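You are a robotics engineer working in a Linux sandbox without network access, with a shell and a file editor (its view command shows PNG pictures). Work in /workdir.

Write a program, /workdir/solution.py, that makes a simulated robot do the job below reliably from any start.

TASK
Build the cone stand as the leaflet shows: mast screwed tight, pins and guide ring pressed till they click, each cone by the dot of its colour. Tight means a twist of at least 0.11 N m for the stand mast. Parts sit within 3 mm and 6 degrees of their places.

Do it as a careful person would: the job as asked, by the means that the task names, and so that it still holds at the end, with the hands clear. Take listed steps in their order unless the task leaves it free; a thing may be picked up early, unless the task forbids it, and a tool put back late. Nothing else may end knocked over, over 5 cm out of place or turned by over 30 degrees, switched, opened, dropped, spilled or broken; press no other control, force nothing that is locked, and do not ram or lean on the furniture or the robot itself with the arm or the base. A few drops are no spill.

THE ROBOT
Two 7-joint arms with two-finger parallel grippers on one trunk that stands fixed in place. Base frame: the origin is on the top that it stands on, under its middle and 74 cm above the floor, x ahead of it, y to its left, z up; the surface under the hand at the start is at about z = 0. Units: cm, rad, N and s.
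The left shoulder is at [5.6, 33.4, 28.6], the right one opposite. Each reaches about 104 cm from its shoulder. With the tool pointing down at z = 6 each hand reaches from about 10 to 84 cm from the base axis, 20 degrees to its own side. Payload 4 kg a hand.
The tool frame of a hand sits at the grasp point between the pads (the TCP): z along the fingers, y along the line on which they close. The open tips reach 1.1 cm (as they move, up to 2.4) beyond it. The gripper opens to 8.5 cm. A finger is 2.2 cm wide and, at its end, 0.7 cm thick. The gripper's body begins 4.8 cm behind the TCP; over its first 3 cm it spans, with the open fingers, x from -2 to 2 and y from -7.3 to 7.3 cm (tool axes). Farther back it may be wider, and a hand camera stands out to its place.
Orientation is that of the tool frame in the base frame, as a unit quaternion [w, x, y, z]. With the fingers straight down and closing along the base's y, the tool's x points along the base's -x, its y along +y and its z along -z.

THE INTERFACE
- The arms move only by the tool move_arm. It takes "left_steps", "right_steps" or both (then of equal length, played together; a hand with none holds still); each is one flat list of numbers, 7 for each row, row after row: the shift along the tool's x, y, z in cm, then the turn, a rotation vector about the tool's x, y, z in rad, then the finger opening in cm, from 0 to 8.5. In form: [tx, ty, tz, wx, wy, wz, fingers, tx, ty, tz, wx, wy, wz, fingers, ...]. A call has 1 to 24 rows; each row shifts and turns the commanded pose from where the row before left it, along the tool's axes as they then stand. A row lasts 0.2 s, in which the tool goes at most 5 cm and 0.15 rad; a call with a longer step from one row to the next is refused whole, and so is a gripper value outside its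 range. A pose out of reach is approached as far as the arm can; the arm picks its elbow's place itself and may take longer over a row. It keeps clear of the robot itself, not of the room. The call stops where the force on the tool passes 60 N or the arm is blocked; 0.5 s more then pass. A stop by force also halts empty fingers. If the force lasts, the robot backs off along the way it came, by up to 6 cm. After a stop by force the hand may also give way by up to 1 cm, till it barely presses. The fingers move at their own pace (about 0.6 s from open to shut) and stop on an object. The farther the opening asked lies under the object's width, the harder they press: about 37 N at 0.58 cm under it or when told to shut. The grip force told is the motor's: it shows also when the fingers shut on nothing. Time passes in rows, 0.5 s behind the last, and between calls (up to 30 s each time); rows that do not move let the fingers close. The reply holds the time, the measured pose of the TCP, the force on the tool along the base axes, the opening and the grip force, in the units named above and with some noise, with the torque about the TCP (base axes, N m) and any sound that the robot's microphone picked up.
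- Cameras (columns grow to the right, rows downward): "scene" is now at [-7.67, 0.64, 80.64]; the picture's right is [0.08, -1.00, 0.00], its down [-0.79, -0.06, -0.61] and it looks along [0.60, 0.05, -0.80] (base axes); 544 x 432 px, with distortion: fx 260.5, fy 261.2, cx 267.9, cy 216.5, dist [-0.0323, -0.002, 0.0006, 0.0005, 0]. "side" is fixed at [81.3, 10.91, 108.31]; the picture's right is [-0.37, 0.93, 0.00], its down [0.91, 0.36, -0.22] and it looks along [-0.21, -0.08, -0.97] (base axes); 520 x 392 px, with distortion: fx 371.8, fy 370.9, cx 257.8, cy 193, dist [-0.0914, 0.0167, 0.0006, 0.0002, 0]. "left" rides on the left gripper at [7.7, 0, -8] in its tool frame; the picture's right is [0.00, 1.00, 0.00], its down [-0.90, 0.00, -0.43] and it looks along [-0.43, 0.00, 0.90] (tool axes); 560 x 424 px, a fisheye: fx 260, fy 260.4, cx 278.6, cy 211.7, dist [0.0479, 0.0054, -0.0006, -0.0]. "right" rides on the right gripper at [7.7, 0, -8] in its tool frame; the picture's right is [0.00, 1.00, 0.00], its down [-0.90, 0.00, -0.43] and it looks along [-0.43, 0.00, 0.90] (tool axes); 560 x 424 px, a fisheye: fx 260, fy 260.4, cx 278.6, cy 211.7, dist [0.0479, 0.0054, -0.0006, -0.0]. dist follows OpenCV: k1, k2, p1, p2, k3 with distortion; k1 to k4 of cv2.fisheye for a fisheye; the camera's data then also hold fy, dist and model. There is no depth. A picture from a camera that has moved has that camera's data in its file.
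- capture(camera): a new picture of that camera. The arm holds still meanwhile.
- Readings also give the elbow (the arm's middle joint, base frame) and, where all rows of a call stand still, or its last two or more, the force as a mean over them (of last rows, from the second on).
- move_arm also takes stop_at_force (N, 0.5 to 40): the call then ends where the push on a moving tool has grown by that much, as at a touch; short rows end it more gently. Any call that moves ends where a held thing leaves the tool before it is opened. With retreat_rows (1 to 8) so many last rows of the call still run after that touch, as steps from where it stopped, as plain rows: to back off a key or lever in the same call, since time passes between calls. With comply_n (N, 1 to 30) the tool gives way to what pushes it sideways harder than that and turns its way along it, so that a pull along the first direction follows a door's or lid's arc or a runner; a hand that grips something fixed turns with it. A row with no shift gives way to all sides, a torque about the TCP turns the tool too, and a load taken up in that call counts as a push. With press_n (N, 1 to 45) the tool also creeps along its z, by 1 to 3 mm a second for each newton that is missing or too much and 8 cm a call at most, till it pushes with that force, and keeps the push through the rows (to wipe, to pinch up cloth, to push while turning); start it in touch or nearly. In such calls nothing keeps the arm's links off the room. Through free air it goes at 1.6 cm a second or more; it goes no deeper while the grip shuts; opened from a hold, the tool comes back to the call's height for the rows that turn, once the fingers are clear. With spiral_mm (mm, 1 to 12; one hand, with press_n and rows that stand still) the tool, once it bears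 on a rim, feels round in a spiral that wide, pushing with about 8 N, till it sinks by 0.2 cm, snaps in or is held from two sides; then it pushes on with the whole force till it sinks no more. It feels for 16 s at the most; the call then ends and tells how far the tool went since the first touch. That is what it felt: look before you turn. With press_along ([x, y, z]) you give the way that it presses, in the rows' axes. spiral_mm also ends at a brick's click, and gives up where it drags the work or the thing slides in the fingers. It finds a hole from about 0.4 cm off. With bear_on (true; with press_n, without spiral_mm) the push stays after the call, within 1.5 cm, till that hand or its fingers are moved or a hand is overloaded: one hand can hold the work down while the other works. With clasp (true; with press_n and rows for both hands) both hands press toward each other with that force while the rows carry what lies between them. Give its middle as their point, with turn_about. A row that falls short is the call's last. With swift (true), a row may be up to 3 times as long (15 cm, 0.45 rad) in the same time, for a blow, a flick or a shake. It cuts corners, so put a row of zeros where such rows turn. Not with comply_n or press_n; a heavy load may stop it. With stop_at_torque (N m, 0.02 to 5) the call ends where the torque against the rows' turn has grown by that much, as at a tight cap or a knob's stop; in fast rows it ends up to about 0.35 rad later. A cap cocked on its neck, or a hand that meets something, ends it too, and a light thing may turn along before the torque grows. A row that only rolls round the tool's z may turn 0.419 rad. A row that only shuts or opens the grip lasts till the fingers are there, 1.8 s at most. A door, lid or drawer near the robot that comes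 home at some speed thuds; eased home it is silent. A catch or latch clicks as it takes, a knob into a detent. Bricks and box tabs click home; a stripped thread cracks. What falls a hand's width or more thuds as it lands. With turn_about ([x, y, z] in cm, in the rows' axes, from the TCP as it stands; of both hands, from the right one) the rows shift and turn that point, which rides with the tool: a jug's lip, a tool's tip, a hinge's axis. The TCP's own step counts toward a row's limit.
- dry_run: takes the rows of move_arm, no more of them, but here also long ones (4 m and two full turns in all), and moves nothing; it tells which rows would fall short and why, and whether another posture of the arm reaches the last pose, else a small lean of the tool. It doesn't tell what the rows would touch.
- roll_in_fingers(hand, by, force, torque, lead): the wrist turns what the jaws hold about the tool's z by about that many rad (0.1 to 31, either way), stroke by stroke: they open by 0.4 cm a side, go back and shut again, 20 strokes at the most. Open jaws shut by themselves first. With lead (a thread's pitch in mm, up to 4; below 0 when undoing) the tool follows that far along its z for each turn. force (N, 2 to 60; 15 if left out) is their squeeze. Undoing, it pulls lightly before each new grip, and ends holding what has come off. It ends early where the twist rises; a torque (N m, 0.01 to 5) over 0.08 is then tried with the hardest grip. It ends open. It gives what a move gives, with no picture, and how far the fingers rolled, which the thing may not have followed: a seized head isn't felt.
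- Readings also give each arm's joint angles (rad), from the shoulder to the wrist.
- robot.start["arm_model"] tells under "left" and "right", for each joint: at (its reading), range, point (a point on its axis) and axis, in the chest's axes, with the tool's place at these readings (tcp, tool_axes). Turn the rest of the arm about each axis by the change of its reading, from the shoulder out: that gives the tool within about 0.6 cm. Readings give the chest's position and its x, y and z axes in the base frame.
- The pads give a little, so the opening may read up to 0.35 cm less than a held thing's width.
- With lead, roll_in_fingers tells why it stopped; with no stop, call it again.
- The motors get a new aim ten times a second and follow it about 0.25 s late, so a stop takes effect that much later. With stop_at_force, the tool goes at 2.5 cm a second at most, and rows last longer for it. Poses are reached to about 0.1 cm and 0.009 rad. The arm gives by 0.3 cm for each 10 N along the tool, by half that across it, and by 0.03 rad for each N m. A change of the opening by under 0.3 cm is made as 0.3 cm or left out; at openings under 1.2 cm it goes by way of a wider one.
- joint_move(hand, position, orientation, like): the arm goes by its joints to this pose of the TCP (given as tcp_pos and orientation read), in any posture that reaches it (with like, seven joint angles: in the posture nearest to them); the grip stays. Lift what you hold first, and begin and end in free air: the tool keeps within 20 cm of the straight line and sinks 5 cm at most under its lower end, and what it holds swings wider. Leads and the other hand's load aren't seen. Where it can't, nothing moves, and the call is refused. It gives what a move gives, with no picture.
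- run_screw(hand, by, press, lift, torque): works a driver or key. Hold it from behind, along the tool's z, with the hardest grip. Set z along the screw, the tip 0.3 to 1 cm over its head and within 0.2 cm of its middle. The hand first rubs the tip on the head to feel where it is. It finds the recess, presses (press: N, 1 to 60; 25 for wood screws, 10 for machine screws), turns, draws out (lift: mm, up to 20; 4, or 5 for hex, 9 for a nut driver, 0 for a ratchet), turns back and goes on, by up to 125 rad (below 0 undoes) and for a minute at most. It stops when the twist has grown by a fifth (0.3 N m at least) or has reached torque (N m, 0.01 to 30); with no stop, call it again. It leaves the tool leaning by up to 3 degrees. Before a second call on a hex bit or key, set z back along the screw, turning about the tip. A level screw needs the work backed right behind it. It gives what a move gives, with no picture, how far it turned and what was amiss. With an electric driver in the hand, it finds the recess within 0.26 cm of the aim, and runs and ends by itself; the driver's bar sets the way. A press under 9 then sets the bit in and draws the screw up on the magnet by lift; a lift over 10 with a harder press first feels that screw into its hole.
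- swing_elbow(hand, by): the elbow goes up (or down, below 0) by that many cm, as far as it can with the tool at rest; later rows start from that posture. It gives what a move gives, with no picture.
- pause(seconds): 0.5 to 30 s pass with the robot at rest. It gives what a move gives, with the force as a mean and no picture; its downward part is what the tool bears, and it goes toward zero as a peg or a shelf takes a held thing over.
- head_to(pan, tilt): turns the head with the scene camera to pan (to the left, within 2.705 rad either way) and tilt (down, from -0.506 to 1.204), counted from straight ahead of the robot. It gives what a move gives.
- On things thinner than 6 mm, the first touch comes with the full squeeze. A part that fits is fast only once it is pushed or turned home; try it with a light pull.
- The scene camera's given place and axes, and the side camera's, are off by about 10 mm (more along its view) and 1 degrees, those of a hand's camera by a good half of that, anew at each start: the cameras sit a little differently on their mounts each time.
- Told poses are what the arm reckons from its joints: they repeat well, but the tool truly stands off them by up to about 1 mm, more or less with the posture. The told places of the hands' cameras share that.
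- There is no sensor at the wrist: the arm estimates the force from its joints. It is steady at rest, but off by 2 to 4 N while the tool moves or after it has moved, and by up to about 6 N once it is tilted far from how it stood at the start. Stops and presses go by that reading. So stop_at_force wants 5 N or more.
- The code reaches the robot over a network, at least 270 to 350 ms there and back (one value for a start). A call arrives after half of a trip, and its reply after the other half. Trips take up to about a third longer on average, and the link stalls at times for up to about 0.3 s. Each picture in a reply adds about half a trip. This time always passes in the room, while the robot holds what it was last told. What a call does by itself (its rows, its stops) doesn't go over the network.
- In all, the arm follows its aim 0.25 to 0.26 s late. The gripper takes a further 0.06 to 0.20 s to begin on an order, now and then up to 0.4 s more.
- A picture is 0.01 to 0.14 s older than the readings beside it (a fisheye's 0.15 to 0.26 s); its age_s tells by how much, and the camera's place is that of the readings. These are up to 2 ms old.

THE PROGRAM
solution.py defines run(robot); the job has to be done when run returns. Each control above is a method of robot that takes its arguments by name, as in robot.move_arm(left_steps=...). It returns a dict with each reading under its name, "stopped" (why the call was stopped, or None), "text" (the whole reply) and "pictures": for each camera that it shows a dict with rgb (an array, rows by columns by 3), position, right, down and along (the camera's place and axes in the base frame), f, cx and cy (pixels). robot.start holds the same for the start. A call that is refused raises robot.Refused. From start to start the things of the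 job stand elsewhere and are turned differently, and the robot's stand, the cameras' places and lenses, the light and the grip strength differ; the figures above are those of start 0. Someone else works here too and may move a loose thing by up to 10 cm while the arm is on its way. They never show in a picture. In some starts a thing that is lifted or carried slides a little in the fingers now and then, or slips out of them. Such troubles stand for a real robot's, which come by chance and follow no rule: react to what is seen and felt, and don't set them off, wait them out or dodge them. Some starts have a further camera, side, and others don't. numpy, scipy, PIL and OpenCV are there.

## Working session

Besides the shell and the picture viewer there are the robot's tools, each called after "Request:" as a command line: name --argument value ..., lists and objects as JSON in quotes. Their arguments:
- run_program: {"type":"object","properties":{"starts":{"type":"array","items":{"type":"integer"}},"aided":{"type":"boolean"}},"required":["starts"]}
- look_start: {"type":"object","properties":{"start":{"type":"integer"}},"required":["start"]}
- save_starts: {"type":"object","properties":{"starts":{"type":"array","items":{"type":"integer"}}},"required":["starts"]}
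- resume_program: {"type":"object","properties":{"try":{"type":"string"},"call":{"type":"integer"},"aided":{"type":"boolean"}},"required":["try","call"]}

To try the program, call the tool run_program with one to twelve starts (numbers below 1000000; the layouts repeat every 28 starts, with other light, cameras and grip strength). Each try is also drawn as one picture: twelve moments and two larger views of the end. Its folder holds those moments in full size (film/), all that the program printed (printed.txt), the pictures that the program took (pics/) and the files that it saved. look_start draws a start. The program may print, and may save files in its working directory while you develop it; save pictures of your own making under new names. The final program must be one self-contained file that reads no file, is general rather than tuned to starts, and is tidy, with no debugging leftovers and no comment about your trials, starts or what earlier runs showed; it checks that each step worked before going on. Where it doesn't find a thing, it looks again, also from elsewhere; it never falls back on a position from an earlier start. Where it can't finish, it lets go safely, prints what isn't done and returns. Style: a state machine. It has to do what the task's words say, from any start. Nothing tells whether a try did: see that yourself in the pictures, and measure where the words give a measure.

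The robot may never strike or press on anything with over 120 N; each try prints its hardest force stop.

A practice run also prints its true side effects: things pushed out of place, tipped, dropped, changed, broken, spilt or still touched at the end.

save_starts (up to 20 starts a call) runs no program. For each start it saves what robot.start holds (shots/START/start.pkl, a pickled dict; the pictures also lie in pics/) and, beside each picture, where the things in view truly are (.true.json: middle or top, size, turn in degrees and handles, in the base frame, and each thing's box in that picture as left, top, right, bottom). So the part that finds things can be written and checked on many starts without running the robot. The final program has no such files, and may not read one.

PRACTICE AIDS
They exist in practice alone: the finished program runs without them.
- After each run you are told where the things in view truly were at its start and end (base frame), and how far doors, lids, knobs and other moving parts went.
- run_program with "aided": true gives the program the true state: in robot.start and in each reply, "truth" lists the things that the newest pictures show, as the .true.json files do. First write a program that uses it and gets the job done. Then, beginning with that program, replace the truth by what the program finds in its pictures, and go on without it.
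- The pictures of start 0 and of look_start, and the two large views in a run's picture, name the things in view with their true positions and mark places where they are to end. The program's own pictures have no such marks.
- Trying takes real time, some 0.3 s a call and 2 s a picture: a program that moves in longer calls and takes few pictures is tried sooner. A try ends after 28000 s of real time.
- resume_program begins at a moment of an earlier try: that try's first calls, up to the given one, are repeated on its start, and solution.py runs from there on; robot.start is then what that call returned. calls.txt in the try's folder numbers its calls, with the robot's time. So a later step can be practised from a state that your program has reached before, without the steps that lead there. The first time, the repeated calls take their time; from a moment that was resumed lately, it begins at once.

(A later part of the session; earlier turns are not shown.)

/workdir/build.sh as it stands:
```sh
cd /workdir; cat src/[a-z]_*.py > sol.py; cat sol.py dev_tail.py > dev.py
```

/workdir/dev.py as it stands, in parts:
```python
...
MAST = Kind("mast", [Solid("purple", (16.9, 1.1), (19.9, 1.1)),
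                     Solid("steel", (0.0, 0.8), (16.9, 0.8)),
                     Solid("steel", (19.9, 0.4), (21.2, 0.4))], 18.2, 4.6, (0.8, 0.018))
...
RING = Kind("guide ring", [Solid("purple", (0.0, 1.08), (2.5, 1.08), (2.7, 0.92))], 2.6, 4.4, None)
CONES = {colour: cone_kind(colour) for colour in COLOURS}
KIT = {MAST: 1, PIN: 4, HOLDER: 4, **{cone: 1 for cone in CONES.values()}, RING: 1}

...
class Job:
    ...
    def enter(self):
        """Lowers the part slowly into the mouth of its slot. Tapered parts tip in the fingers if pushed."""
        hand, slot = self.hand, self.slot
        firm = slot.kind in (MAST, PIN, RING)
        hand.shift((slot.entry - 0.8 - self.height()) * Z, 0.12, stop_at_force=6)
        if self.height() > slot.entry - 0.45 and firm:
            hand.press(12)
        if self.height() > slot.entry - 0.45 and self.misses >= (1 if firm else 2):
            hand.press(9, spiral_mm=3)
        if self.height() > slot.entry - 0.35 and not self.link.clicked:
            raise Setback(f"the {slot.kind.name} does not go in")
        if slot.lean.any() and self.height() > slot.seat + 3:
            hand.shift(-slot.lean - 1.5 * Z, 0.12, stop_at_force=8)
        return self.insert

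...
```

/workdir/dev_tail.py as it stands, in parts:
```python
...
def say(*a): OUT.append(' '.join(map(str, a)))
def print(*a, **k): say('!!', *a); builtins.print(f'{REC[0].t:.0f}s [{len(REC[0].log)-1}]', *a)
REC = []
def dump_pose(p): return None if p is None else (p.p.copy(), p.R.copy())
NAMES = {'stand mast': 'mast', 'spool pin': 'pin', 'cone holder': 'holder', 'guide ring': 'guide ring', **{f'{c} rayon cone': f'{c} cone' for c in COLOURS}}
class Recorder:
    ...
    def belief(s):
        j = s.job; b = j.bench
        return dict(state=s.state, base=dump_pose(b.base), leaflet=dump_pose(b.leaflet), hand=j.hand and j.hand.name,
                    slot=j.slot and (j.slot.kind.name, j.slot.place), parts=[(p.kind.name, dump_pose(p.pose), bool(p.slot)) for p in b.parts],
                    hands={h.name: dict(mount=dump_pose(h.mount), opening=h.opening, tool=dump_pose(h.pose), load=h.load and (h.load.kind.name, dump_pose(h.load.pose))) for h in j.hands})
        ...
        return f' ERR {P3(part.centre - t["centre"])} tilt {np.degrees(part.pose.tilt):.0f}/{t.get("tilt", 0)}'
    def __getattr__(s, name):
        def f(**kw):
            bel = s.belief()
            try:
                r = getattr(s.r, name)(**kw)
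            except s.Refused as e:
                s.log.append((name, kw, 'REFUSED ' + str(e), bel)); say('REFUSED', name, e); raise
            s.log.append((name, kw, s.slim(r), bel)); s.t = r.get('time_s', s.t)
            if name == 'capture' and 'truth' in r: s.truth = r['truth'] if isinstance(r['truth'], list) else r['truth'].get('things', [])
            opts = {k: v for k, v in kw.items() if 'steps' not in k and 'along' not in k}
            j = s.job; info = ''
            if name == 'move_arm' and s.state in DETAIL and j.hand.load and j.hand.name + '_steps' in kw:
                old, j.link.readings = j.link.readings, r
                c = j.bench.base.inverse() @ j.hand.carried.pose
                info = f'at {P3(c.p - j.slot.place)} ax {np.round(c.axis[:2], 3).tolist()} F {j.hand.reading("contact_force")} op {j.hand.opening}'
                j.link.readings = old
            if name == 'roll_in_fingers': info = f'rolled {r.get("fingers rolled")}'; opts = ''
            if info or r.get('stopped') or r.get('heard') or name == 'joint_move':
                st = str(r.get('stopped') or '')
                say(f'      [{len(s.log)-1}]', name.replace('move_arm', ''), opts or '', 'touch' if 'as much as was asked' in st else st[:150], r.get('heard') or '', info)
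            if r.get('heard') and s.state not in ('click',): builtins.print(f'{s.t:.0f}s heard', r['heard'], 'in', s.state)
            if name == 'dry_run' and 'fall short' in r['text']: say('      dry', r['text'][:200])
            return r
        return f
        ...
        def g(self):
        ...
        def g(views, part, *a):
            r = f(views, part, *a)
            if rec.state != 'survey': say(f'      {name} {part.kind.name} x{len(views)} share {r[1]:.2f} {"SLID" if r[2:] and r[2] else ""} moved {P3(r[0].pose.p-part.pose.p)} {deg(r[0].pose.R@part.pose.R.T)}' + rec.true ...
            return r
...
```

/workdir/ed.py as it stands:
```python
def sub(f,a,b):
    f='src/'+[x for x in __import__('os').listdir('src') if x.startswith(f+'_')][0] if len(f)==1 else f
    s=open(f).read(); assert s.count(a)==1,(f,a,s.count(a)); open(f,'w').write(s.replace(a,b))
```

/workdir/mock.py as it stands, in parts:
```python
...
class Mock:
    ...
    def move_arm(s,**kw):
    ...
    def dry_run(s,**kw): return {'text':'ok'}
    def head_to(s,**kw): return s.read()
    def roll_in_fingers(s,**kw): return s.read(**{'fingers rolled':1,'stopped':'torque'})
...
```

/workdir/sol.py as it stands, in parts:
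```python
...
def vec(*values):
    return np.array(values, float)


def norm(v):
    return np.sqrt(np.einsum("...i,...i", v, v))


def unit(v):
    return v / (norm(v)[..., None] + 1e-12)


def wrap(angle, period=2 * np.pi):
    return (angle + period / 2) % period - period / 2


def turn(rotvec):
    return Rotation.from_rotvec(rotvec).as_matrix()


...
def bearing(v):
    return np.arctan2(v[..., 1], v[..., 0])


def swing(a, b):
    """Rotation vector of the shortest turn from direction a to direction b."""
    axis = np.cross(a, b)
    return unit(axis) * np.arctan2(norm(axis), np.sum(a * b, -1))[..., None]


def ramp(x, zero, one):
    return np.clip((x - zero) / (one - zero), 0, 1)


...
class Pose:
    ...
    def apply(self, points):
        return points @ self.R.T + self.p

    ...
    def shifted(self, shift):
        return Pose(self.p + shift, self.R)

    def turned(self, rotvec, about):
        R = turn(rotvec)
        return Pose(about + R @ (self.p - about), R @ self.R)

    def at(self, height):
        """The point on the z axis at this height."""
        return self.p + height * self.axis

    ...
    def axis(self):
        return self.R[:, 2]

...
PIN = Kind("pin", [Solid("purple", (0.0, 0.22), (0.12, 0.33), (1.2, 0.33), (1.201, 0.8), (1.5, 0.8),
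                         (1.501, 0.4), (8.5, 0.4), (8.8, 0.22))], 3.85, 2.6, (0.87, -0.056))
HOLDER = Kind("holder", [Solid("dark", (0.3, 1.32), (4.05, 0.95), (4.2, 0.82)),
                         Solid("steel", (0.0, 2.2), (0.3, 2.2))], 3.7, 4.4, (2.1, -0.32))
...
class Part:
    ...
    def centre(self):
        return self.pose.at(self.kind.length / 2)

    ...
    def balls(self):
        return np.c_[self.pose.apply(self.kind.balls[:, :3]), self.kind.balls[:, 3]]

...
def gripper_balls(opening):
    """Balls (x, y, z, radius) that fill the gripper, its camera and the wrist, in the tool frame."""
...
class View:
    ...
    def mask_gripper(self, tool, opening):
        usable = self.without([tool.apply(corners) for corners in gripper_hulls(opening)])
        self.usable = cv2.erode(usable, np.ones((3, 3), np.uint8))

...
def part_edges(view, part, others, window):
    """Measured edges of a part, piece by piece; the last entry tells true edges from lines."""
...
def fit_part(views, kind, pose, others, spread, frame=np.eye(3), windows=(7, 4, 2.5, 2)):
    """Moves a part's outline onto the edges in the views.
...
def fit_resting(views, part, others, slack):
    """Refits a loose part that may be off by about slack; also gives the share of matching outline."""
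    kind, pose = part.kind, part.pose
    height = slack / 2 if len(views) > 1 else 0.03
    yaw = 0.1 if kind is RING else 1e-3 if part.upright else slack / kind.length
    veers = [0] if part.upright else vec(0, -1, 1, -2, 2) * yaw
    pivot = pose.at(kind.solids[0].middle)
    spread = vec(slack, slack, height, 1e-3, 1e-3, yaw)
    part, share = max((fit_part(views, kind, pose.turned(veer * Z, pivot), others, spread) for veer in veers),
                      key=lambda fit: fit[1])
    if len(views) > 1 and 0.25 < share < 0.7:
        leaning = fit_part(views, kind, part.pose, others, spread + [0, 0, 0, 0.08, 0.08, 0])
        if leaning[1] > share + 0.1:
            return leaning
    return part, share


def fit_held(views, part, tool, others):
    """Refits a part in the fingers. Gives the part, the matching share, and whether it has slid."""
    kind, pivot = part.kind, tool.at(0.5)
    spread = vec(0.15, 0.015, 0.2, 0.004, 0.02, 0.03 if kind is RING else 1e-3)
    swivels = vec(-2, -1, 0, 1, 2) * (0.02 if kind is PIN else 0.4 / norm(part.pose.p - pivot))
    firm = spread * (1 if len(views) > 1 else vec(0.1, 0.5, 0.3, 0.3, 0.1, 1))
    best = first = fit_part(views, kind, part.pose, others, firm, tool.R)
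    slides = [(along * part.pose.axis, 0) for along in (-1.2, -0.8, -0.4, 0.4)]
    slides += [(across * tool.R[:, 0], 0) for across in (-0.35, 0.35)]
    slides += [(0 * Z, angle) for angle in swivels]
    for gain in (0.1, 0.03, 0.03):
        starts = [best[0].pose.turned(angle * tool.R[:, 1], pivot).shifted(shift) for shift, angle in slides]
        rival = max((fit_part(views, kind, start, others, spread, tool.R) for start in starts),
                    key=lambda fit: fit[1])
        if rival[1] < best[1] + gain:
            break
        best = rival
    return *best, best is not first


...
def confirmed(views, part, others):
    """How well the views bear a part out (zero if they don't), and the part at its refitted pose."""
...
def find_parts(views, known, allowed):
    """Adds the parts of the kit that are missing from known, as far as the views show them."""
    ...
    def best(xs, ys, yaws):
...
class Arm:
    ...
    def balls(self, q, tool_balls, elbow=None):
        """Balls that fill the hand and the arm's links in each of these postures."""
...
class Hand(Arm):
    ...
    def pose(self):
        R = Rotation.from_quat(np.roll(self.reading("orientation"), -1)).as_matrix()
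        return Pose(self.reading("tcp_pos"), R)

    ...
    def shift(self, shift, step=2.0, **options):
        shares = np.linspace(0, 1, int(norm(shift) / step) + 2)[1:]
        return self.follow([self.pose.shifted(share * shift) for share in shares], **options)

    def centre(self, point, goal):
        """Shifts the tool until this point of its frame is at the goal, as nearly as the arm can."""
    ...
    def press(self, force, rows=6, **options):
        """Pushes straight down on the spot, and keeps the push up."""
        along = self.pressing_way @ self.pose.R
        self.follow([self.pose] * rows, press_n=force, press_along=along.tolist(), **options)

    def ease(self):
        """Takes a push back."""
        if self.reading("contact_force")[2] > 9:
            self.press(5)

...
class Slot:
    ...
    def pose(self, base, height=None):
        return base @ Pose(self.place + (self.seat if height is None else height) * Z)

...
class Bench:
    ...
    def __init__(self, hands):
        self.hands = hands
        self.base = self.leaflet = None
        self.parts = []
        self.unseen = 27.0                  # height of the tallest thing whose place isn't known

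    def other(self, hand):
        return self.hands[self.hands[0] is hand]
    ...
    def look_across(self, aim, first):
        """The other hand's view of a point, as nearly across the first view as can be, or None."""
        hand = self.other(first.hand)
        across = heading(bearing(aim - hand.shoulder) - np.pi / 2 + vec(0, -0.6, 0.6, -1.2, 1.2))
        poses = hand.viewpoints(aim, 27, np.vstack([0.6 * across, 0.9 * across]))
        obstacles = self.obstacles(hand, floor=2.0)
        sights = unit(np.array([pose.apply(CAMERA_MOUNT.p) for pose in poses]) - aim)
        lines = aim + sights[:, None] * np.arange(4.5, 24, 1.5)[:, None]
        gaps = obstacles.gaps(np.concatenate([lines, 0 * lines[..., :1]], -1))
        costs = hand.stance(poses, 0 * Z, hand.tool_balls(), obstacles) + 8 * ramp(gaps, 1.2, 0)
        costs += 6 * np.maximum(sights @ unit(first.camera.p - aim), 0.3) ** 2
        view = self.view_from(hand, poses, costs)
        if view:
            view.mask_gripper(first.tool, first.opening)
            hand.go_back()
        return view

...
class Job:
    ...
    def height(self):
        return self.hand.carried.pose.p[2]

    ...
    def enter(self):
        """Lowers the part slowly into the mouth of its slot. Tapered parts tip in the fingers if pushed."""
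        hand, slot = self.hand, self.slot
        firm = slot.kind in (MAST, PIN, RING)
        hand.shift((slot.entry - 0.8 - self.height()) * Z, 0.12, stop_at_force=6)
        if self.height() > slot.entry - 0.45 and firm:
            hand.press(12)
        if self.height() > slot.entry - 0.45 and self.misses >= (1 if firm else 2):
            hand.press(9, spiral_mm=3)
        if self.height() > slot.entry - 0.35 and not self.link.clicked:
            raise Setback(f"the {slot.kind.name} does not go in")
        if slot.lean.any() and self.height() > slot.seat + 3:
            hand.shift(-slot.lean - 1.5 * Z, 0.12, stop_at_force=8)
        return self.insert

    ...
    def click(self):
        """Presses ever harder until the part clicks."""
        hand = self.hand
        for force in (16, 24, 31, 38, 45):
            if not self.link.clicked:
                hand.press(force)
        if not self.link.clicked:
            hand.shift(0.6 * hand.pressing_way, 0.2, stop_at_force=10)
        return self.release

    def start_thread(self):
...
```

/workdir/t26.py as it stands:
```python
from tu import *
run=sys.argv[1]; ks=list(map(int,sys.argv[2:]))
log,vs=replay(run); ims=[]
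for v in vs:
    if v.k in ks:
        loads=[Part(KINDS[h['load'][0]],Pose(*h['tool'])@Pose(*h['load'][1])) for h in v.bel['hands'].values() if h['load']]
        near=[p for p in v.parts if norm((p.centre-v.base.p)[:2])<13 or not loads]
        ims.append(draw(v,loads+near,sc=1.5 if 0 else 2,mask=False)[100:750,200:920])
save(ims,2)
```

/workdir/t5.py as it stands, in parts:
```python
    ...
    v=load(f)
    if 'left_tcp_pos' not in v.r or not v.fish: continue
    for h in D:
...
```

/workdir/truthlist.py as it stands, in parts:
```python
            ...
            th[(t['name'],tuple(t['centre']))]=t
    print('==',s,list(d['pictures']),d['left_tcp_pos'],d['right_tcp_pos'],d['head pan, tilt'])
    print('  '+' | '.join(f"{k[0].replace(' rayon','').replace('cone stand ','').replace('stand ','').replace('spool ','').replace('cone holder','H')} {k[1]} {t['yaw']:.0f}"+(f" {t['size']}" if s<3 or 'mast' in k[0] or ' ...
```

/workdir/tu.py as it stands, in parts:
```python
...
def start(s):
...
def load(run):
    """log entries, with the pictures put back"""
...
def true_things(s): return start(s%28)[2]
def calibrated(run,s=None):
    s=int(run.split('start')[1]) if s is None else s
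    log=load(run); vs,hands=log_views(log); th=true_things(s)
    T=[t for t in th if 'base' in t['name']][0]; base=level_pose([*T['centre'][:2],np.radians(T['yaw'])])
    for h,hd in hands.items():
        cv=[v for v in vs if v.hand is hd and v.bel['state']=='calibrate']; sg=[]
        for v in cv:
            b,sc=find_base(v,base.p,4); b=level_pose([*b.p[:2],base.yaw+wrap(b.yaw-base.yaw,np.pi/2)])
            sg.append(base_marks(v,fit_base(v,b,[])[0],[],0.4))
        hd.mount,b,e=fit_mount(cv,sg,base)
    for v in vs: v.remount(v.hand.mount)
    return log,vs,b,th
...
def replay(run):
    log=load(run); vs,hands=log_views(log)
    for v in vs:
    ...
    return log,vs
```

```bash
cd /workdir; export OMP_NUM_THREADS=1 OPENBLAS_NUM_THREADS=1; python - <<'E'
from tu import *
log,vs=replay('020_start66')
print([(v.k,v.hand.name) for v in vs if 290<v.k<325])
for k in range(295,306):
    n,kw,r,b=log[k]
    if 'left_tcp_pos' in r: print(k,n,[x for x in kw if 'steps' in x],r['left_tcp_pos'],r['right_tcp_pos'],r['right_orientation'])
E
python t26.py 020_start66 297 302 315 320
```

```text
[(297, 'left'), (302, 'right'), (306, 'left'), (311, 'right'), (315, 'left'), (320, 'right')]
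295 move_arm ['left_steps'] [46.81, 0.03, 8.26] [36.18, -62.09, 33.1] [0.003, 0.933, -0.361, 0.003]
296 pause [] [46.81, 0.06, 8.28] [36.17, -62.09, 33.09] [0.003, 0.933, -0.361, 0.003]
299 move_arm ['right_steps'] [46.8, 0.05, 8.28] [39.26, -15.5, 37.68] [0.175, 0.704, 0.687, 0.034]
300 move_arm ['right_steps'] [46.8, 0.08, 8.27] [38.0, 5.33, 18.95] [0.294, 0.53, 0.795, 0.022]
301 pause [] [46.81, 0.07, 8.27] [38.01, 5.33, 18.98] [0.294, 0.53, 0.795, 0.023]
303 move_arm ['right_steps'] [46.8, 0.07, 8.27] [42.56, -24.62, 36.81] [0.144, 0.897, 0.414, 0.061]
304 move_arm ['right_steps'] [46.81, 0.06, 8.27] [36.38, -62.2, 33.1] [0.004, 0.934, -0.358, -0.001]
305 pause [] [46.81, 0.07, 8.27] [36.39, -62.15, 33.11] [0.004, 0.934, -0.358, -0.001]
```

View /workdir/v.png

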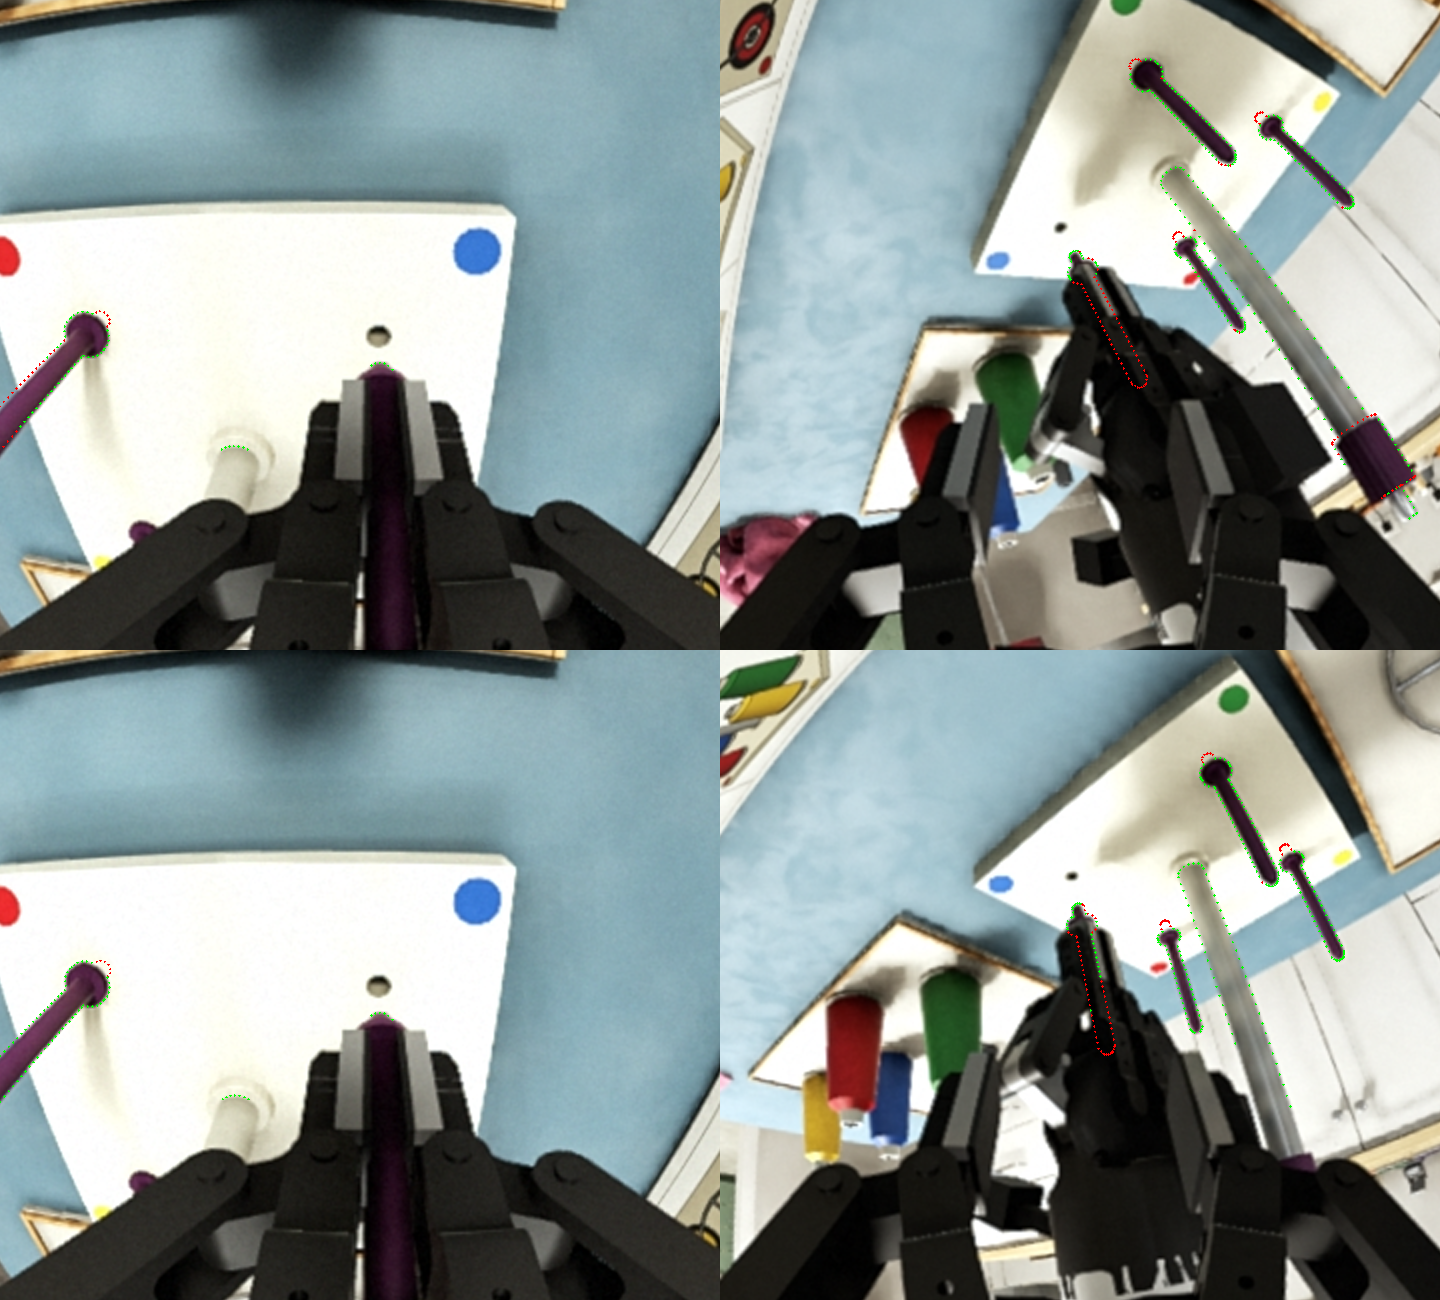

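```bash
cd /workdir; export OMP_NUM_THREADS=1 OPENBLAS_NUM_THREADS=1; cat > t30.py <<'E'
from tu import *
rows=[]
for pat in sys.argv[1:]:
  for f in sorted(glob.glob(f'runs/{pat}/log.pkl')):
    log=pickle.load(open(f,'rb'))
    for k,(n,kw,r,b) in enumerate(log):
        if n=='capture' and b['state']=='examine' and b['slot'][0]=='pin' and kw['camera']==b['hand']:
            h=b['hand']; before=Pose(*b['hands'][h]['load'][1]); tool=Pose(*b['hands'][h]['tool'])
            b2=next(e[3] for e in log[k+1:] if e[3]['state']!='examine')
            if b2['state']!='align': continue
            after=Pose(*b2['hands'][h]['load'][1]); base=Pose(*b2['base'])
            tr=r['truth'] if isinstance(r['truth'],list) else r['truth']['things']
            tb=[t for t in tr if 'base' in t['name']]; tp=[t for t in tr if 'pin' in t['name']]
            c=(tool@after).at(4.4)
            if not tb or not tp: continue
            t=min(tp,key=lambda t:norm(vec(*t['centre'])-c))
            if norm(vec(*t['centre'])-c)>1: continue
            true=vec(*t['centre'])-vec(*tb[0]['centre'])*[1,1,0]
            e0=((tool@before).at(4.4)-base.p-true)@tool.R; e1=(c-base.p-true)@tool.R
            miss=any(e[3]['state']=='recover' or e[3]['state']=='examine' for e in log[k+1:k+16] if 0)
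            rows.append(np.r_[e0,e1,(after.p-before.p)])
R=np.array(rows); print(len(R)); print('mean',R.mean(0).round(3)); print('std ',R.std(0).round(3)); print('max ',abs(R).max(0).round(2))
print(np.corrcoef(R[:,0],R[:,6])[0,1],np.corrcoef(R[:,1],R[:,7])[0,1])
E
python t30.py '019*' '020*'; for s in 102 104; do grep -n "!!" -B9 -A9 runs/020_start$s/dev.txt | cut -c1-200 | head -20; done
```

```text
85
mean [-0.016 -0.028  0.055 -0.02  -0.027  0.005 -0.005  0.001 -0.049]
std  [0.048 0.05  0.052 0.046 0.05  0.056 0.051 0.003 0.062]
max  [0.2  0.14 0.2  0.14 0.14 0.15 0.17 0.01 0.22]
-0.4677228256286841 -0.006861862487413856
38-      fit_held pin x2 share 0.56  moved [-0.04, 0.0, 0.03] [0.0, 0.2, -0.0] ERR [-0.04, -0.01, 0.04] tilt 0/0 was ERR [-0.01, -0.01, 0.01] 
39-   502s [222] cpu  0.9 examine op 0.8 in hand [-0.05, -0.01, 4.36] axis [0.003, 0.002, -1.0] base [52.12, 2.71, 0.0] 83.8
40-      [223]     at [0.07, 0.02, 2.52] ax [-0.002, 0.001] F [-2.1, -0.6, -0.1] op 0.8
41-      [224]     at [0.07, -0.0, 2.56] ax [-0.0, 0.001] F [-2.3, -0.7, 0.0] op 0.8
42-      [225]     at [-0.03, -0.01, 2.52] ax [-0.0, 0.001] F [-2.1, 1.1, 1.0] op 0.8
43-   506s [225] cpu  0.0 align 
44-      [226]  {'stop_at_force': 6} touch  at [-0.06, -0.01, 1.75] ax [-0.002, 0.001] F [-2.5, -0.4, 0.2] op 0.8
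45-      [227]  {'press_n': 12}   at [-0.05, -0.02, 1.75] ax [-0.001, 0.005] F [-4.4, 0.3, 13.0] op 0.8
46-   512s [227] cpu  0.0 enter 
47:!! enter: the pin does not go in
48-   512s [227] cpu  0.0 recover 
49-      fit_held pin x2 share 0.72  moved [-0.05, 0.01, -0.1] [0.0, 0.2, -0.0] ERR [-0.11, -0.01, -0.05] tilt 0/0 was ERR [-0.08, -0.02, 0.05] 
50-   538s [236] cpu  2.4 examine op 0.8 in hand [-0.1, -0.01, 4.46] axis [0.006, 0.003, -1.0] base [52.09, 2.7, 0.0] 83.8
51-      [237]     at [-0.03, 0.14, 1.69] ax [-0.001, -0.002] F [0.4, -0.6, 0.6] op 0.8
52-      [238]     at [0.03, -0.04, 2.5] ax [-0.001, -0.002] F [-0.2, 0.0, -0.7] op 0.8
53-   540s [238] cpu  0.0 align 
54-      [239]  {'stop_at_force': 6} touch  at [0.07, 0.04, 1.57] ax [-0.003, -0.002] F [-0.3, -1.1, -0.9] op 0.8
55-      [240]  {'press_n': 12}   at [0.07, 0.09, 0.91] ax [0.001, 0.006] F [-2.5, 0.0, 10.5] op 0.8
56-   546s [240] cpu  0.0 enter 
--
37-   461s [207] cpu  0.0 grasp op 0.81 in hand [0.03, 0.01, 4.45] axis [-0.002, -0.004, -1.0] base [57.71, 2.53, 0.0] 0.8
38-   466s [209] cpu  0.1 carry 
39-      fit_held pin x2 share 0.78  moved [-0.01, 0.0, 0.05] [0.0, 0.1, -0.0] ERR [-0.06, -0.12, -0.02] tilt 0/0 was ERR [-0.05, -0.12, -0.07] 
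40-   489s [218] cpu  1.4 examine op 0.81 in hand [0.01, 0.01, 4.4] axis [-0.001, -0.004, -1.0] base [57.62, 2.44, 0.0] 0.6
41-      [219]     at [0.0, -0.05, 2.48] ax [-0.005, 0.002] F [-1.2, -0.3, -0.3] op 0.81
42-   491s [219] cpu  0.0 align 
43-      [220]  {'stop_at_force': 6} touch  at [0.05, -0.04, 1.74] ax [-0.005, 0.002] F [-1.2, 0.7, -0.4] op 0.81
44-      [221]  {'press_n': 12}   at [0.04, -0.02, 1.71] ax [-0.013, 0.006] F [-1.5, 1.2, 12.7] op 0.81
45-   496s [221] cpu  0.0 enter 
46:!! enter: the pin does not go in
47-   496s [221] cpu  0.0 recover 
48-      fit_held pin x2 share 0.70  moved [0.04, 0.0, 0.03] [0.0, -0.1, 0.0] ERR [-0.02, -0.1, 0.05] tilt 1/1 was ERR [-0.05, -0.1, 0.01] 
49-   518s [230] cpu  1.6 examine op 0.81 in hand [0.06, 0.01, 4.36] axis [-0.003, -0.004, -1.0] base [57.61, 2.46, 0.0] 0.6
50-      [231]     at [-0.05, 0.02, 1.5] ax [-0.011, 0.006] F [3.7, -0.7, -0.5] op 0.81
51-      [232]     at [-0.17, 0.03, 2.54] ax [0.009, -0.005] F [1.4, 0.3, -0.2] op 0.81
52-      [233]     at [0.07, 0.07, 2.52] ax [0.009, -0.005] F [0.5, -0.1, 0.3] op 0.81
53-      [234]     at [0.04, -0.08, 2.54] ax [0.007, -0.005] F [1.2, -0.3, -0.5] op 0.81
54-      [235]     at [-0.05, 0.06, 2.52] ax [0.007, -0.005] F [0.9, 1.0, -1.2] op 0.81
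55-   524s [235] cpu  0.0 align 
--
```

```bash
cd /workdir; export OMP_NUM_THREADS=1 OPENBLAS_NUM_THREADS=1; cat > t31.py <<'E'
from tu import *
for pat in sys.argv[1:]:
  for f in sorted(glob.glob(f'runs/{pat}/log.pkl')):
    run=f.split('/')[1]; log,vs=replay(run); out=[]
    for a,v in zip(vs,vs[1:]):
        if v.state=='examine' and a.state=='examine' and v.hand.name!=v.bel['hand'] and a.load and a.load.kind in(PIN,):
            v.mask_gripper(a.tool,a.opening); aim=a.load.pose.at(0.5); s=unit(v.camera.p-aim)
            n=[sum(len(e[0]) for e in part_edges(w,a.load,a.parts,2)) for w in(a,v)]
            out.append(f'{np.degrees(np.arccos(s[2])):.0f}deg/az{np.degrees(wrap(bearing(s@a.tool.R),np.pi)):.0f}:{n[0]}+{n[1]}')
    print(run,*out)
E
python t31.py '020*'
```

```text
020_start100 68deg/az-61:7+14 67deg/az23:6+17 50deg/az-61:5+11 63deg/az87:12+13
020_start102 68deg/az-84:6+16 50deg/az-0:6+11 42deg/az17:6+10 62deg/az-10:6+14 51deg/az-61:7+10
020_start103 66deg/az-87:7+20 49deg/az-71:6+11 69deg/az-24:6+20 50deg/az-45:6+8
020_start104 68deg/az7:7+17 64deg/az14:7+14 68deg/az-77:5+16 68deg/az-12:7+18 48deg/az-71:6+10
020_start107 46deg/az28:5+11 68deg/az78:4+16 51deg/az17:5+14 68deg/az78:4+16
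020_start66 66deg/az-87:6+15 52deg/az-80:6+11 57deg/az-12:6+15 50deg/az-46:6+0 50deg/az-46:6+1 52deg/az-54:6+10
020_start86 70deg/az88:6+16 69deg/az-75:6+22 52deg/az-48:5+10 69deg/az-33:12+24
020_start87 66deg/az85:5+21 49deg/az29:7+11 50deg/az-66:8+11 65deg/az9:7+17
020_start92 50deg/az-33:8+8 68deg/az-76:13+18 60deg/az88:24+13 68deg/az-83:10+18
020_start99 51deg/az-65:7+11 66deg/az-82:7+14 51deg/az-44:7+10 68deg/az-86:14+17
```

```bash
cd /workdir; export OMP_NUM_THREADS=1 OPENBLAS_NUM_THREADS=1; grep -n "!!" -B6 -A9 runs/020_start86/dev.txt | cut -c1-260 | head -17;  grep -n "!!" -B4 -A6 runs/020_start99/dev.txt | cut -c1-330 | head -11; grep survey runs/020_start99/dev.txt | head -1 | cut -c1-500; python - <<'E'
import pickle
log=pickle.load(open('runs/020_start86/log.pkl','rb'))
for k in range(494,500):
    n,kw,r,b=log[k]
    if 'right_tcp_pos' in r: print(k,n,len(kw.get('right_steps',[]))//7,r['right_tcp_pos'],r['right_opening'],r.get('heard'),r['stopped'])
E
```

```text
242-   984s [487] cpu  0.2 choose blue cone at [49.18, -36.49, 5.45] right cost 0.6 lean 0 -> [45.77, -9.24, 2.4]
243-      fit_resting blue cone x1 share 0.70  moved [0.03, -0.0, 0.0] [-0.0, -0.0, 0.0] ERR [0.11, 0.01, -0.04] tilt 0/0 was ERR [0.08, 0.01, -0.05] 
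244-   991s [491] cpu  0.3 approach [49.21, -36.49, 5.46]
245-  1000s [496] cpu  0.0 grasp op 3.69 in hand [-0.01, -0.01, 8.69] axis [0.007, 0.001, -1.0] base [50.88, -4.35, 0.0] -1.3
246-      [498]   stopped in row 4 (right hand): the held thing left the tool; the commanded pose is now the measured one  
247-  1002s [498] cpu  0.2 carry 
248:!! carry: the blue cone has left the fingers
249-  1002s [498] cpu  0.0 recover 
250-  1021s [514] cpu  1.0 survey 14: gree [48.7, -19.7, 5.5] | guid [47.0, 22.5, 1.7] | blue [48.9, -34.7, 5.5]
251-  1021s [514] cpu  0.1 choose blue cone at [48.92, -34.71, 5.51] right cost 0.6 lean 0 -> [45.77, -9.24, 2.4]
252-      fit_resting blue cone x1 share 0.70  moved [0.0, -0.04, -0.0] [0.0, 0.0, 0.0] ERR [0.13, -0.05, 0.01] tilt 0/0 was ERR [0.12, -0.01, 0.01] 
253-  1030s [519] cpu  0.1 approach [48.93, -34.75, 5.51]
254-  1039s [524] cpu  0.0 grasp op 3.72 in hand [-0.04, -0.05, 8.7] axis [0.006, 0.006, -1.0] base [50.88, -4.35, 0.0] -1.3
255-  1047s [527] cpu  0.3 carry 
256-      fit base_in mast x1 share 0.75 moved [0.09, -0.03, 0.01] [-0.0, -0.0, -0.0] ERR [0.17, 0.01, 0.01] tilt 0/0
257-      fit_held blue cone x1 share 0.73  moved [0.01, -0.01, -0.03] [-0.0, 0.0, 0.0] ERR [0.07, -0.03, 0.06] tilt 0/0 was ERR [0.06, -0.02, 0.1] 
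--
152-   781s [363] cpu  0.2 verify base [50.72, -7.5, 0.0] 9.3
153-   781s [363] cpu  0.4 choose holder at [59.58, -32.2, 2.56] right cost 0.6 lean 0 -> [46.6, -13.24, 2.1]
154-      fit_resting holder x1 share 0.67  moved [-0.02, -0.0, -0.0] [0.0, 0.0, 0.0] ERR [0.05, -0.0, -0.05] tilt 0/0 was ERR [0.08, -0.0, -0.04] 
155-   791s [368] cpu  0.7 approach [59.58, -32.2, 2.56]
156:!! approach: a holder nearby is not where it was
157-   795s [369] cpu  0.0 recover 
158-   814s [385] cpu  1.9 survey 14: red  [46.9, -31.5, 5.5] | yell [46.4, -48.4, 5.5] | gree [49.1, -24.3, 5.5] | blue [46.6, -39.4, 5.6] | guid [50.0, 17.0, 1.7] | hold [59.6, -32.2, 2.6] | hold [62.0, -26.4, 2.6]
159-   814s [385] cpu  0.5 choose holder at [62.04, -26.35, 2.6] right cost 0.7 lean 0 -> [46.6, -13.24, 2.1]
160-      fit_resting holder x1 share 0.87  moved [-0.0, 0.01, -0.0] [-0.0, -0.0, -0.0] ERR [0.14, -0.04, -0.0] tilt 0/0 was ERR [0.14, -0.05, -0.0] 
161-   821s [389] cpu  0.1 approach [62.04, -26.34, 2.6]
162-   832s [396] cpu  0.0 grasp op 2.24 in hand [0.05, -0.01, 4.24] axis [-0.005, 0.001, -1.0] base [50.72, -7.5, 0.0] 9.3
   166s [114] cpu 10.8 survey 14: red  [46.9, -31.5, 5.5] | yell [46.4, -48.4, 5.6] | gree [49.1, -24.3, 5.5] | blue [46.6, -39.4, 5.5] | guid [50.0, 17.0, 1.7] | mast [62.6, 20.8, 2.1]L | pin [56.4, 32.1, 5.1] | pin [52.2, 32.0, 5.2] | pin [43.8, 31.9, 5.1] | pin [48.0, 32.0, 5.2] | hold [59.6, -47.4, 2.6] | hold [59.6, -24.6, 2.6] | hold [59.6, -39.8, 2.6] | hold [59.6, -32.2, 2.6]
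494 move_arm 1 [49.23, -36.44, 9.13] 6.21 None None
495 move_arm 2 [49.22, -36.44, 9.15] 3.69 None None
496 move_arm 5 [49.22, -36.44, 14.12] 3.69 None None
498 move_arm 24 [48.79, -32.73, 16.51] 0.0 None stopped in row 4 (right hand): the held thing left the tool; the commanded pose is now the measured one
```

```bash
cd /workdir; export OMP_NUM_THREADS=1 OPENBLAS_NUM_THREADS=1; python - <<'E'
import pickle,numpy as np
log=pickle.load(open('runs/020_start99/log.pkl','rb')); last=None
for k,(n,kw,r,b) in enumerate(log[:400]):
    if isinstance(r,dict) and 'truth' in r and n=='capture':
        tr=r['truth'] if isinstance(r['truth'],list) else r['truth']['things']
        h=[t['centre'] for t in tr if 'holder' in t['name'] and t['centre'][0]>58 and -28<t['centre'][1]<-20]
        if h and (h!=last or k>300): print(k,b['state'],h); last=h
for k in range(330,370):
    n,kw,r,b=log[k]
    if 'right_tcp_pos' in r: print(k,b['state'],r['right_tcp_pos'],r['right_opening'],end=' | ')
E
```

```text
10 overlook [[59.5, -24.6, 2.6]]
309 verify [[59.5, -24.6, 2.6]]
316 approach [[59.5, -24.6, 2.6]]
325 examine [[59.5, -24.6, 2.6]]
330 settle [[59.5, -24.6, 2.6]]
337 verify [[59.5, -24.6, 2.6]]
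341 approach [[59.5, -24.6, 2.6]]
351 examine [[59.5, -24.6, 2.6]]
357 settle [[59.5, -24.6, 2.6]]
363 verify [[59.5, -24.6, 2.6]]
368 approach [[61.9, -26.3, 2.6]]
373 survey [[61.9, -26.3, 2.6]]
377 survey [[61.9, -26.3, 2.6]]
381 survey [[61.9, -26.3, 2.6]]
385 survey [[61.9, -26.3, 2.6]]
389 approach [[61.9, -26.3, 2.6]]
331 settle [56.49, -11.71, 6.47] 2.17 | 332 settle [56.47, -11.72, 6.47] 2.17 | 333 settle [56.46, -11.72, 6.47] 2.17 | 334 release [56.46, -11.72, 6.46] 4.45 | 335 release [56.22, -11.68, 9.64] 4.45 | 336 verify [56.25, -11.67, 9.65] 4.45 | 339 approach [59.64, -39.78, 8.33] 4.45 | 340 approach [59.65, -39.77, 8.33] 4.45 | 342 grasp [59.56, -39.87, 8.44] 4.45 | 343 grasp [59.58, -39.83, 4.81] 4.45 | 344 grasp [59.56, -39.83, 4.71] 4.45 | 345 grasp [59.57, -39.83, 4.72] 2.28 | 346 grasp [59.57, -39.8, 8.36] 2.28 | 348 carry [56.47, -3.33, 22.49] 2.28 | 349 carry [54.83, -1.79, 15.86] 2.28 | 350 examine [54.83, -1.82, 15.89] 2.28 | 352 align [54.8, -1.82, 14.24] 2.28 | 353 align [54.79, -1.73, 14.27] 2.28 | 354 enter [54.8, -1.7, 12.8] 2.28 | 355 insert [54.84, -1.69, 6.29] 2.28 | 356 settle [54.84, -1.69, 6.29] 2.28 | 358 settle [54.84, -1.7, 6.29] 2.28 | 359 settle [54.85, -1.74, 6.29] 2.28 | 360 release [54.88, -1.85, 6.09] 4.45 | 361 release [54.81, -1.85, 9.91] 4.45 | 362 verify [54.81, -1.85, 9.87] 4.45 | 365 approach [59.54, -29.22, 9.7] 4.45 | 366 approach [59.56, -32.2, 8.35] 4.45 | 367 approach [59.57, -32.18, 8.36] 4.45 | 369 recover [59.65, -32.22, 13.32] 4.45 | 
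```

```bash
cd /workdir; export OMP_NUM_THREADS=1 OPENBLAS_NUM_THREADS=1; python - <<'E'
from tu import *
log=pickle.load(open('runs/020_start99/log.pkl','rb'))
H_=Part(HOLDER,Pose((59.5,-24.6,0.45)))
for k in (365,366):
    n,kw,r,b=log[k]; p=Pose(*b['hands']['right']['tool']); out=[]
    for row in np.reshape(kw['right_steps'],(-1,7)):
        p=p@Pose(row[:3],turn(row[3:6])); g=gripper_balls(row[6]); g=np.c_[p.apply(g[:,:3]),g[:,3]]
        out.append(f"{p.p.round(0).astype(int).tolist()}:{(cdist(g[:,:3],H_.balls[:,:3])-g[:,3:]-H_.balls[:,3]).min():.1f}")
    print(k,*out)
E
```

```text
365 [55, -2, 12]:21.3 [56, -2, 13]:21.2 [56, -3, 15]:21.4 [57, -3, 17]:21.6 [57, -3, 19]:22.1 [58, -4, 20]:22.6 [58, -4, 20]:22.6 [58, -5, 20]:20.9 [58, -7, 19]:19.1 [58, -8, 18]:17.5 [58, -10, 18]:15.8 [58, -11, 17]:14.3 [58, -13, 17]:12.8 [59, -14, 16]:11.4 [59, -16, 15]:10.0 [59, -17, 15]:8.7 [59, -19, 14]:7.5 [59, -20, 13]:6.4 [59, -22, 13]:5.7 [59, -23, 12]:5.2 [59, -25, 12]:4.9 [59, -26, 11]:4.0 [59, -28, 10]:3.5 [59, -29, 10]:3.7
366 [59, -31, 9]:4.5 [60, -32, 8]:5.8 [60, -32, 8]:5.8
```

```bash
cd /workdir; export OMP_NUM_THREADS=1 OPENBLAS_NUM_THREADS=1; python - <<'E'
from ed import sub
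sub('g','''        """Presses ever harder until the part clicks."""
        hand = self.hand
        for force in (16, 24, 31, 38, 45):
            if not self.link.clicked:
                hand.press(force)
        if not self.link.clicked:
            hand.shift(0.6 * hand.pressing_way, 0.2, stop_at_force=10)
        return self.release
''','''        """Presses ever harder until the part clicks, and then right home."""
        hand = self.hand
        for force in (16, 24, 31, 38, 45):
            if not self.link.clicked:
                hand.press(force)
        if not self.link.clicked:
            hand.shift(0.6 * hand.pressing_way, 0.2, stop_at_force=10)
        hand.press(16)
        return self.release
''')
sub('g','''        if self.height() > slot.entry - 0.35 and not self.link.clicked:
            raise''','''        if self.height() > slot.entry - 0.35 and not self.link.clicked:
            hand.ease()
            raise''')
sub('f','''        """The other hand's view of a point, as nearly across the first view as can be, or None."""
''','''        """The other hand's view of a point, flat and as nearly across the first view as can be, or None."""
''')
sub('f','''np.vstack([0.6 * across, 0.9 * across]))''','''np.vstack([lean * across for lean in (0.6, 0.9, 1.15)]))''')
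sub('f','''        costs += 6 * np.maximum(sights @ unit(first.camera.p - aim), 0.3) ** 2
''','''        costs += 6 * np.maximum(sights @ unit(first.camera.p - aim), 0.3) ** 2 + 4 * ramp(sights[:, 2], 0.45, 0.75)
        costs += 0.5 * self.random.random(len(costs))
''')
sub('f','''        self.unseen = 27.0                  # height of the tallest thing whose place isn't known
''','''        self.unseen = 27.0                  # height of the tallest thing whose place isn't known
        self.random = np.random.default_rng(0)
''')
sub('c','''    height = slack / 2 if len(views) > 1 else 0.03
''','''    height = slack / 2 if len(views) > 1 else 0.03
''')
sub('c','''    part, share = max((fit_part(views, kind, pose.turned(veer * Z, pivot), others, spread) for veer in veers),
                      key=lambda fit: fit[1])
    if len(views) > 1 and 0.25 < share < 0.7:
        leaning = fit_part(views, kind, part.pose, others, spread + [0, 0, 0, 0.08, 0.08, 0])
        if leaning[1] > share + 0.1:
            return leaning
    return part, share
''','''    plumb = pose.turned(swing(pose.axis, Z), pivot) if part.upright else pose
    part, share = max((fit_part(views, kind, plumb.turned(veer * Z, pivot), others, spread) for veer in veers),
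                      key=lambda fit: fit[1])
    rivals = [fit_part(views, kind, pose, others, spread)] if norm(pose.axis - plumb.axis) > 0.01 else []
    if len(views) > 1 and 0.25 < share < 0.7:
        rivals.append(fit_part(views, kind, part.pose, others, spread + [0, 0, 0, 0.08, 0.08, 0]))
    return max([(part, share), *(fit for fit in rivals if fit[1] > share + 0.12)], key=lambda fit: fit[1])
''')
sub('c','''    slides = [(along * part.pose.axis, 0) for along in (-1.2, -0.8, -0.4, 0.4)]
    slides += [(across * tool.R[:, 0], 0) for across in (-0.35, 0.35)]
    slides += [(0 * Z, angle) for angle in swivels]
    for gain in (0.1, 0.03, 0.03):
        starts = [best[0].pose.turned(angle * tool.R[:, 1], pivot).shifted(shift) for shift, angle in slides]
''','''    slides = [(along * part.pose.axis, 0 * Z) for along in (-1.2, -0.8, -0.4, 0.4)]
    slides += [(across * tool.R[:, 0], 0 * Z) for across in (-0.35, 0.35)]
    slides += [(0 * Z, angle * tool.R[:, 1]) for angle in swivels]
    if kind is HOLDER and len(views) > 1:
        slides += [(0 * Z, angle * tool.R[:, 0]) for angle in (-0.1, 0.1)]
        spread[[1, 3]] = 0.05, 0.03
    for gain in (0.1, 0.03, 0.03):
        starts = [best[0].pose.turned(rotvec, pivot).shifted(shift) for shift, rotvec in slides]
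''')
E
sh build.sh; python - <<'E'
from tu import *
log,vs=replay('020_start66'); V={v.k:v for v in vs}
for ka,kb in((421,425),(432,436),(441,445),(451,455)):
    a,b=V[ka],V[kb]; b.mask_gripper(a.tool,a.opening)
    p,s,sl=fit_held([a,b],a.load,a.tool,a.parts); print(p.centre.round(2),np.degrees(p.pose.tilt).round(1),(p.pose.axis@a.tool.R).round(2),(a.load.pose.axis@a.tool.R).round(2),round(s,2),sl)
v=V[412]; part=min(v.parts,key=lambda p:norm(p.centre-vec(56.7,-39.6,2.6))); oth=[p for p in v.parts if p is not part]
p,s=fit_resting([v],part,oth,0.3); print(p.centre.round(2),np.degrees(p.pose.tilt),s)
sv=[v for v in vs if v.k<=114 and v.state in('survey','calibrate')]
q,p=confirmed(sv,part,oth); print(q,p.centre.round(2),np.degrees(p.pose.tilt))
ps=find_parts(sv,[],lambda p:True); print([(p.kind.name[:3],p.centre.round(1).tolist(),round(np.degrees(p.pose.tilt))) for p in ps if p.kind is HOLDER])
E
```

```text
[46.9   0.22 13.61] 6.2 [-0.11  0.11 -0.99] [-0.12 -0.   -0.99] 0.77 True
[46.8   0.28  9.99] 6.1 [-0.12  0.11 -0.99] [-0.13  0.   -0.99] 0.81 True
[46.83  0.22  9.95] 3.5 [-0.14  0.06 -0.99] [-0.14  0.   -0.99] 0.79 True
[46.79  0.19  9.92] 5.5 [-0.13  0.1  -0.99] [-0.15  0.01 -0.99] 0.81 True
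[ 56.82 -39.55   2.65] 0.005123753443052769 0.87248322147651
0.7772699564906663 [ 56.72 -39.55   2.56] 0.0002665661260850961
[('hol', [59.0, -23.8, 2.5], 0), ('hol', [56.7, -39.5, 2.6], 0), ('hol', [62.1, -31.5, 2.5], 0), ('hol', [59.0, -13.5, 2.6], 0)]
```

```bash
cd /workdir; export OMP_NUM_THREADS=1 OPENBLAS_NUM_THREADS=1; python - <<'E'
from ed import sub
sub('a','''KIT = {MAST''','''TAPERED = (HOLDER, *CONES.values())         # these may tip in the fingers
KIT = {MAST''')
sub('c','if kind is HOLDER and len(views) > 1:','if kind in TAPERED and len(views) > 1:')
sub('g','''        """Lowers the part slowly into the mouth of its slot. Tapered parts tip in the fingers if pushed."""
        hand, slot = self.hand, self.slot
        firm = slot.kind in (MAST, PIN, RING)
''','''        """Lowers the part slowly into the mouth of its slot, with a push only if it is held firmly."""
        hand, slot, firm = self.hand, self.slot, self.slot.kind not in TAPERED
''')
sub('dev_tail.py','''            bel = s.belief()
            try:
                r = getattr(s.r, name)(**kw)
''','''            bel = s.belief()
            try:
                r = s.dropping(name, kw) or getattr(s.r, name)(**kw)
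''')
sub('dev_tail.py','''    def __getattr__(s, name):
''','''    def dropping(s, name, kw):
        j = s.job
        if not DROPS or name != 'move_arm' or s.state not in ('carry', 'hand_over') or not j.hand.load or j.hand.name + '_steps' not in kw or len(kw) > 1: return None
        if 'rng' not in s.__dict__:
            s.rng = np.random.default_rng(int(abs(s.start['left_tcp_pos'][0] * 1000 + s.start['right_tcp_pos'][1] * 77777)))
            s.todo = list(s.rng.choice(['mast', 'pin', 'holder', 'cone', 'ring'], DROPS, replace=False, p=[.12, .22, .24, .28, .14])); say('DROPS', s.todo)
        kind = j.hand.load.kind.name.split()[-1]; rows = np.reshape(kw[j.hand.name + '_steps'], (-1, 7))
        if kind not in s.todo or len(rows) < 5 or (kind not in ('mast', 'ring') and s.rng.random() < 0.35): return None
        s.todo.remove(kind); i = s.rng.integers(0, min(len(rows) - 2, 14)); rows = rows[:i + 3].copy(); rows[i:, 6] = min(j.hand.opening + 1.6, 8.5)
        rows = np.vstack([rows, np.zeros((4, 7))]); r = s.r.move_arm(**{j.hand.name + '_steps': rows.ravel().tolist()})
        r['stopped'] = 'dropped on purpose'; print('DROP', kind, 'at', r[j.hand.name + '_tcp_pos']); return r
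    def __getattr__(s, name):
''')
sub('dev_tail.py','''REC = []
''','''REC = []; DROPS = 0
''')
E
sh build.sh; sed 's/DROPS = 0/DROPS = 3/' dev.py > solution.py; python -c "import solution"; sed -i 's/    def head_to(s,\*\*kw): return s.read()/    def head_to(s,**kw): return s.read()\n    def pause(s,**kw): return s.read()/' mock.py; timeout 500 python mock.py 8 10 23 2>&1 | cut -c1-200 | tail -40
```

```text
8 14 cpu 19 t 674 calls 259 maL90:0.6 piL0:2.0 piL7:2.8 piL14:3.6 piL21:3.5 hoR0:0.7 hoL0:0.8 hoL0:1.0 hoL21:2.4 grR0:0.5 blL0:0.7 yeL21:2.2 reL0:0.5 guL0:0.1
     across (74, 78)
     across (70, 82)
     across (97, 79)
     across (74, 76)
     across (65, 79)
10 14 cpu 15 t 666 calls 262 maL90:0.3 piL0:1.7 piL0:1.7 piL0:2.1 piL0:1.3 hoR0:1.9 hoR0:0.6 hoR0:0.7 hoR7:1.5 grL0:0.7 yeR0:0.5 blR0:0.5 reR0:0.6 guL0:0.0
     across (71, 76)
     across (78, 79)
     across (51, 83)
     across (101, 69)
     across (74, 51)
23 14 cpu 25 t 674 calls 267 maR90:0.5 piR0:1.7 piR0:1.7 piR0:1.7 piR0:1.7 hoR0:0.8 hoR0:1.1 hoR0:2.1 hoR29:2.8 yeR14:1.7 reR0:0.6 grR0:0.5 blR0:0.5 guR0:0.1
     across (78, 67)
     across (88, 68)
     across (79, 68)
     across (71, 83)
     across (77, 83)
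```

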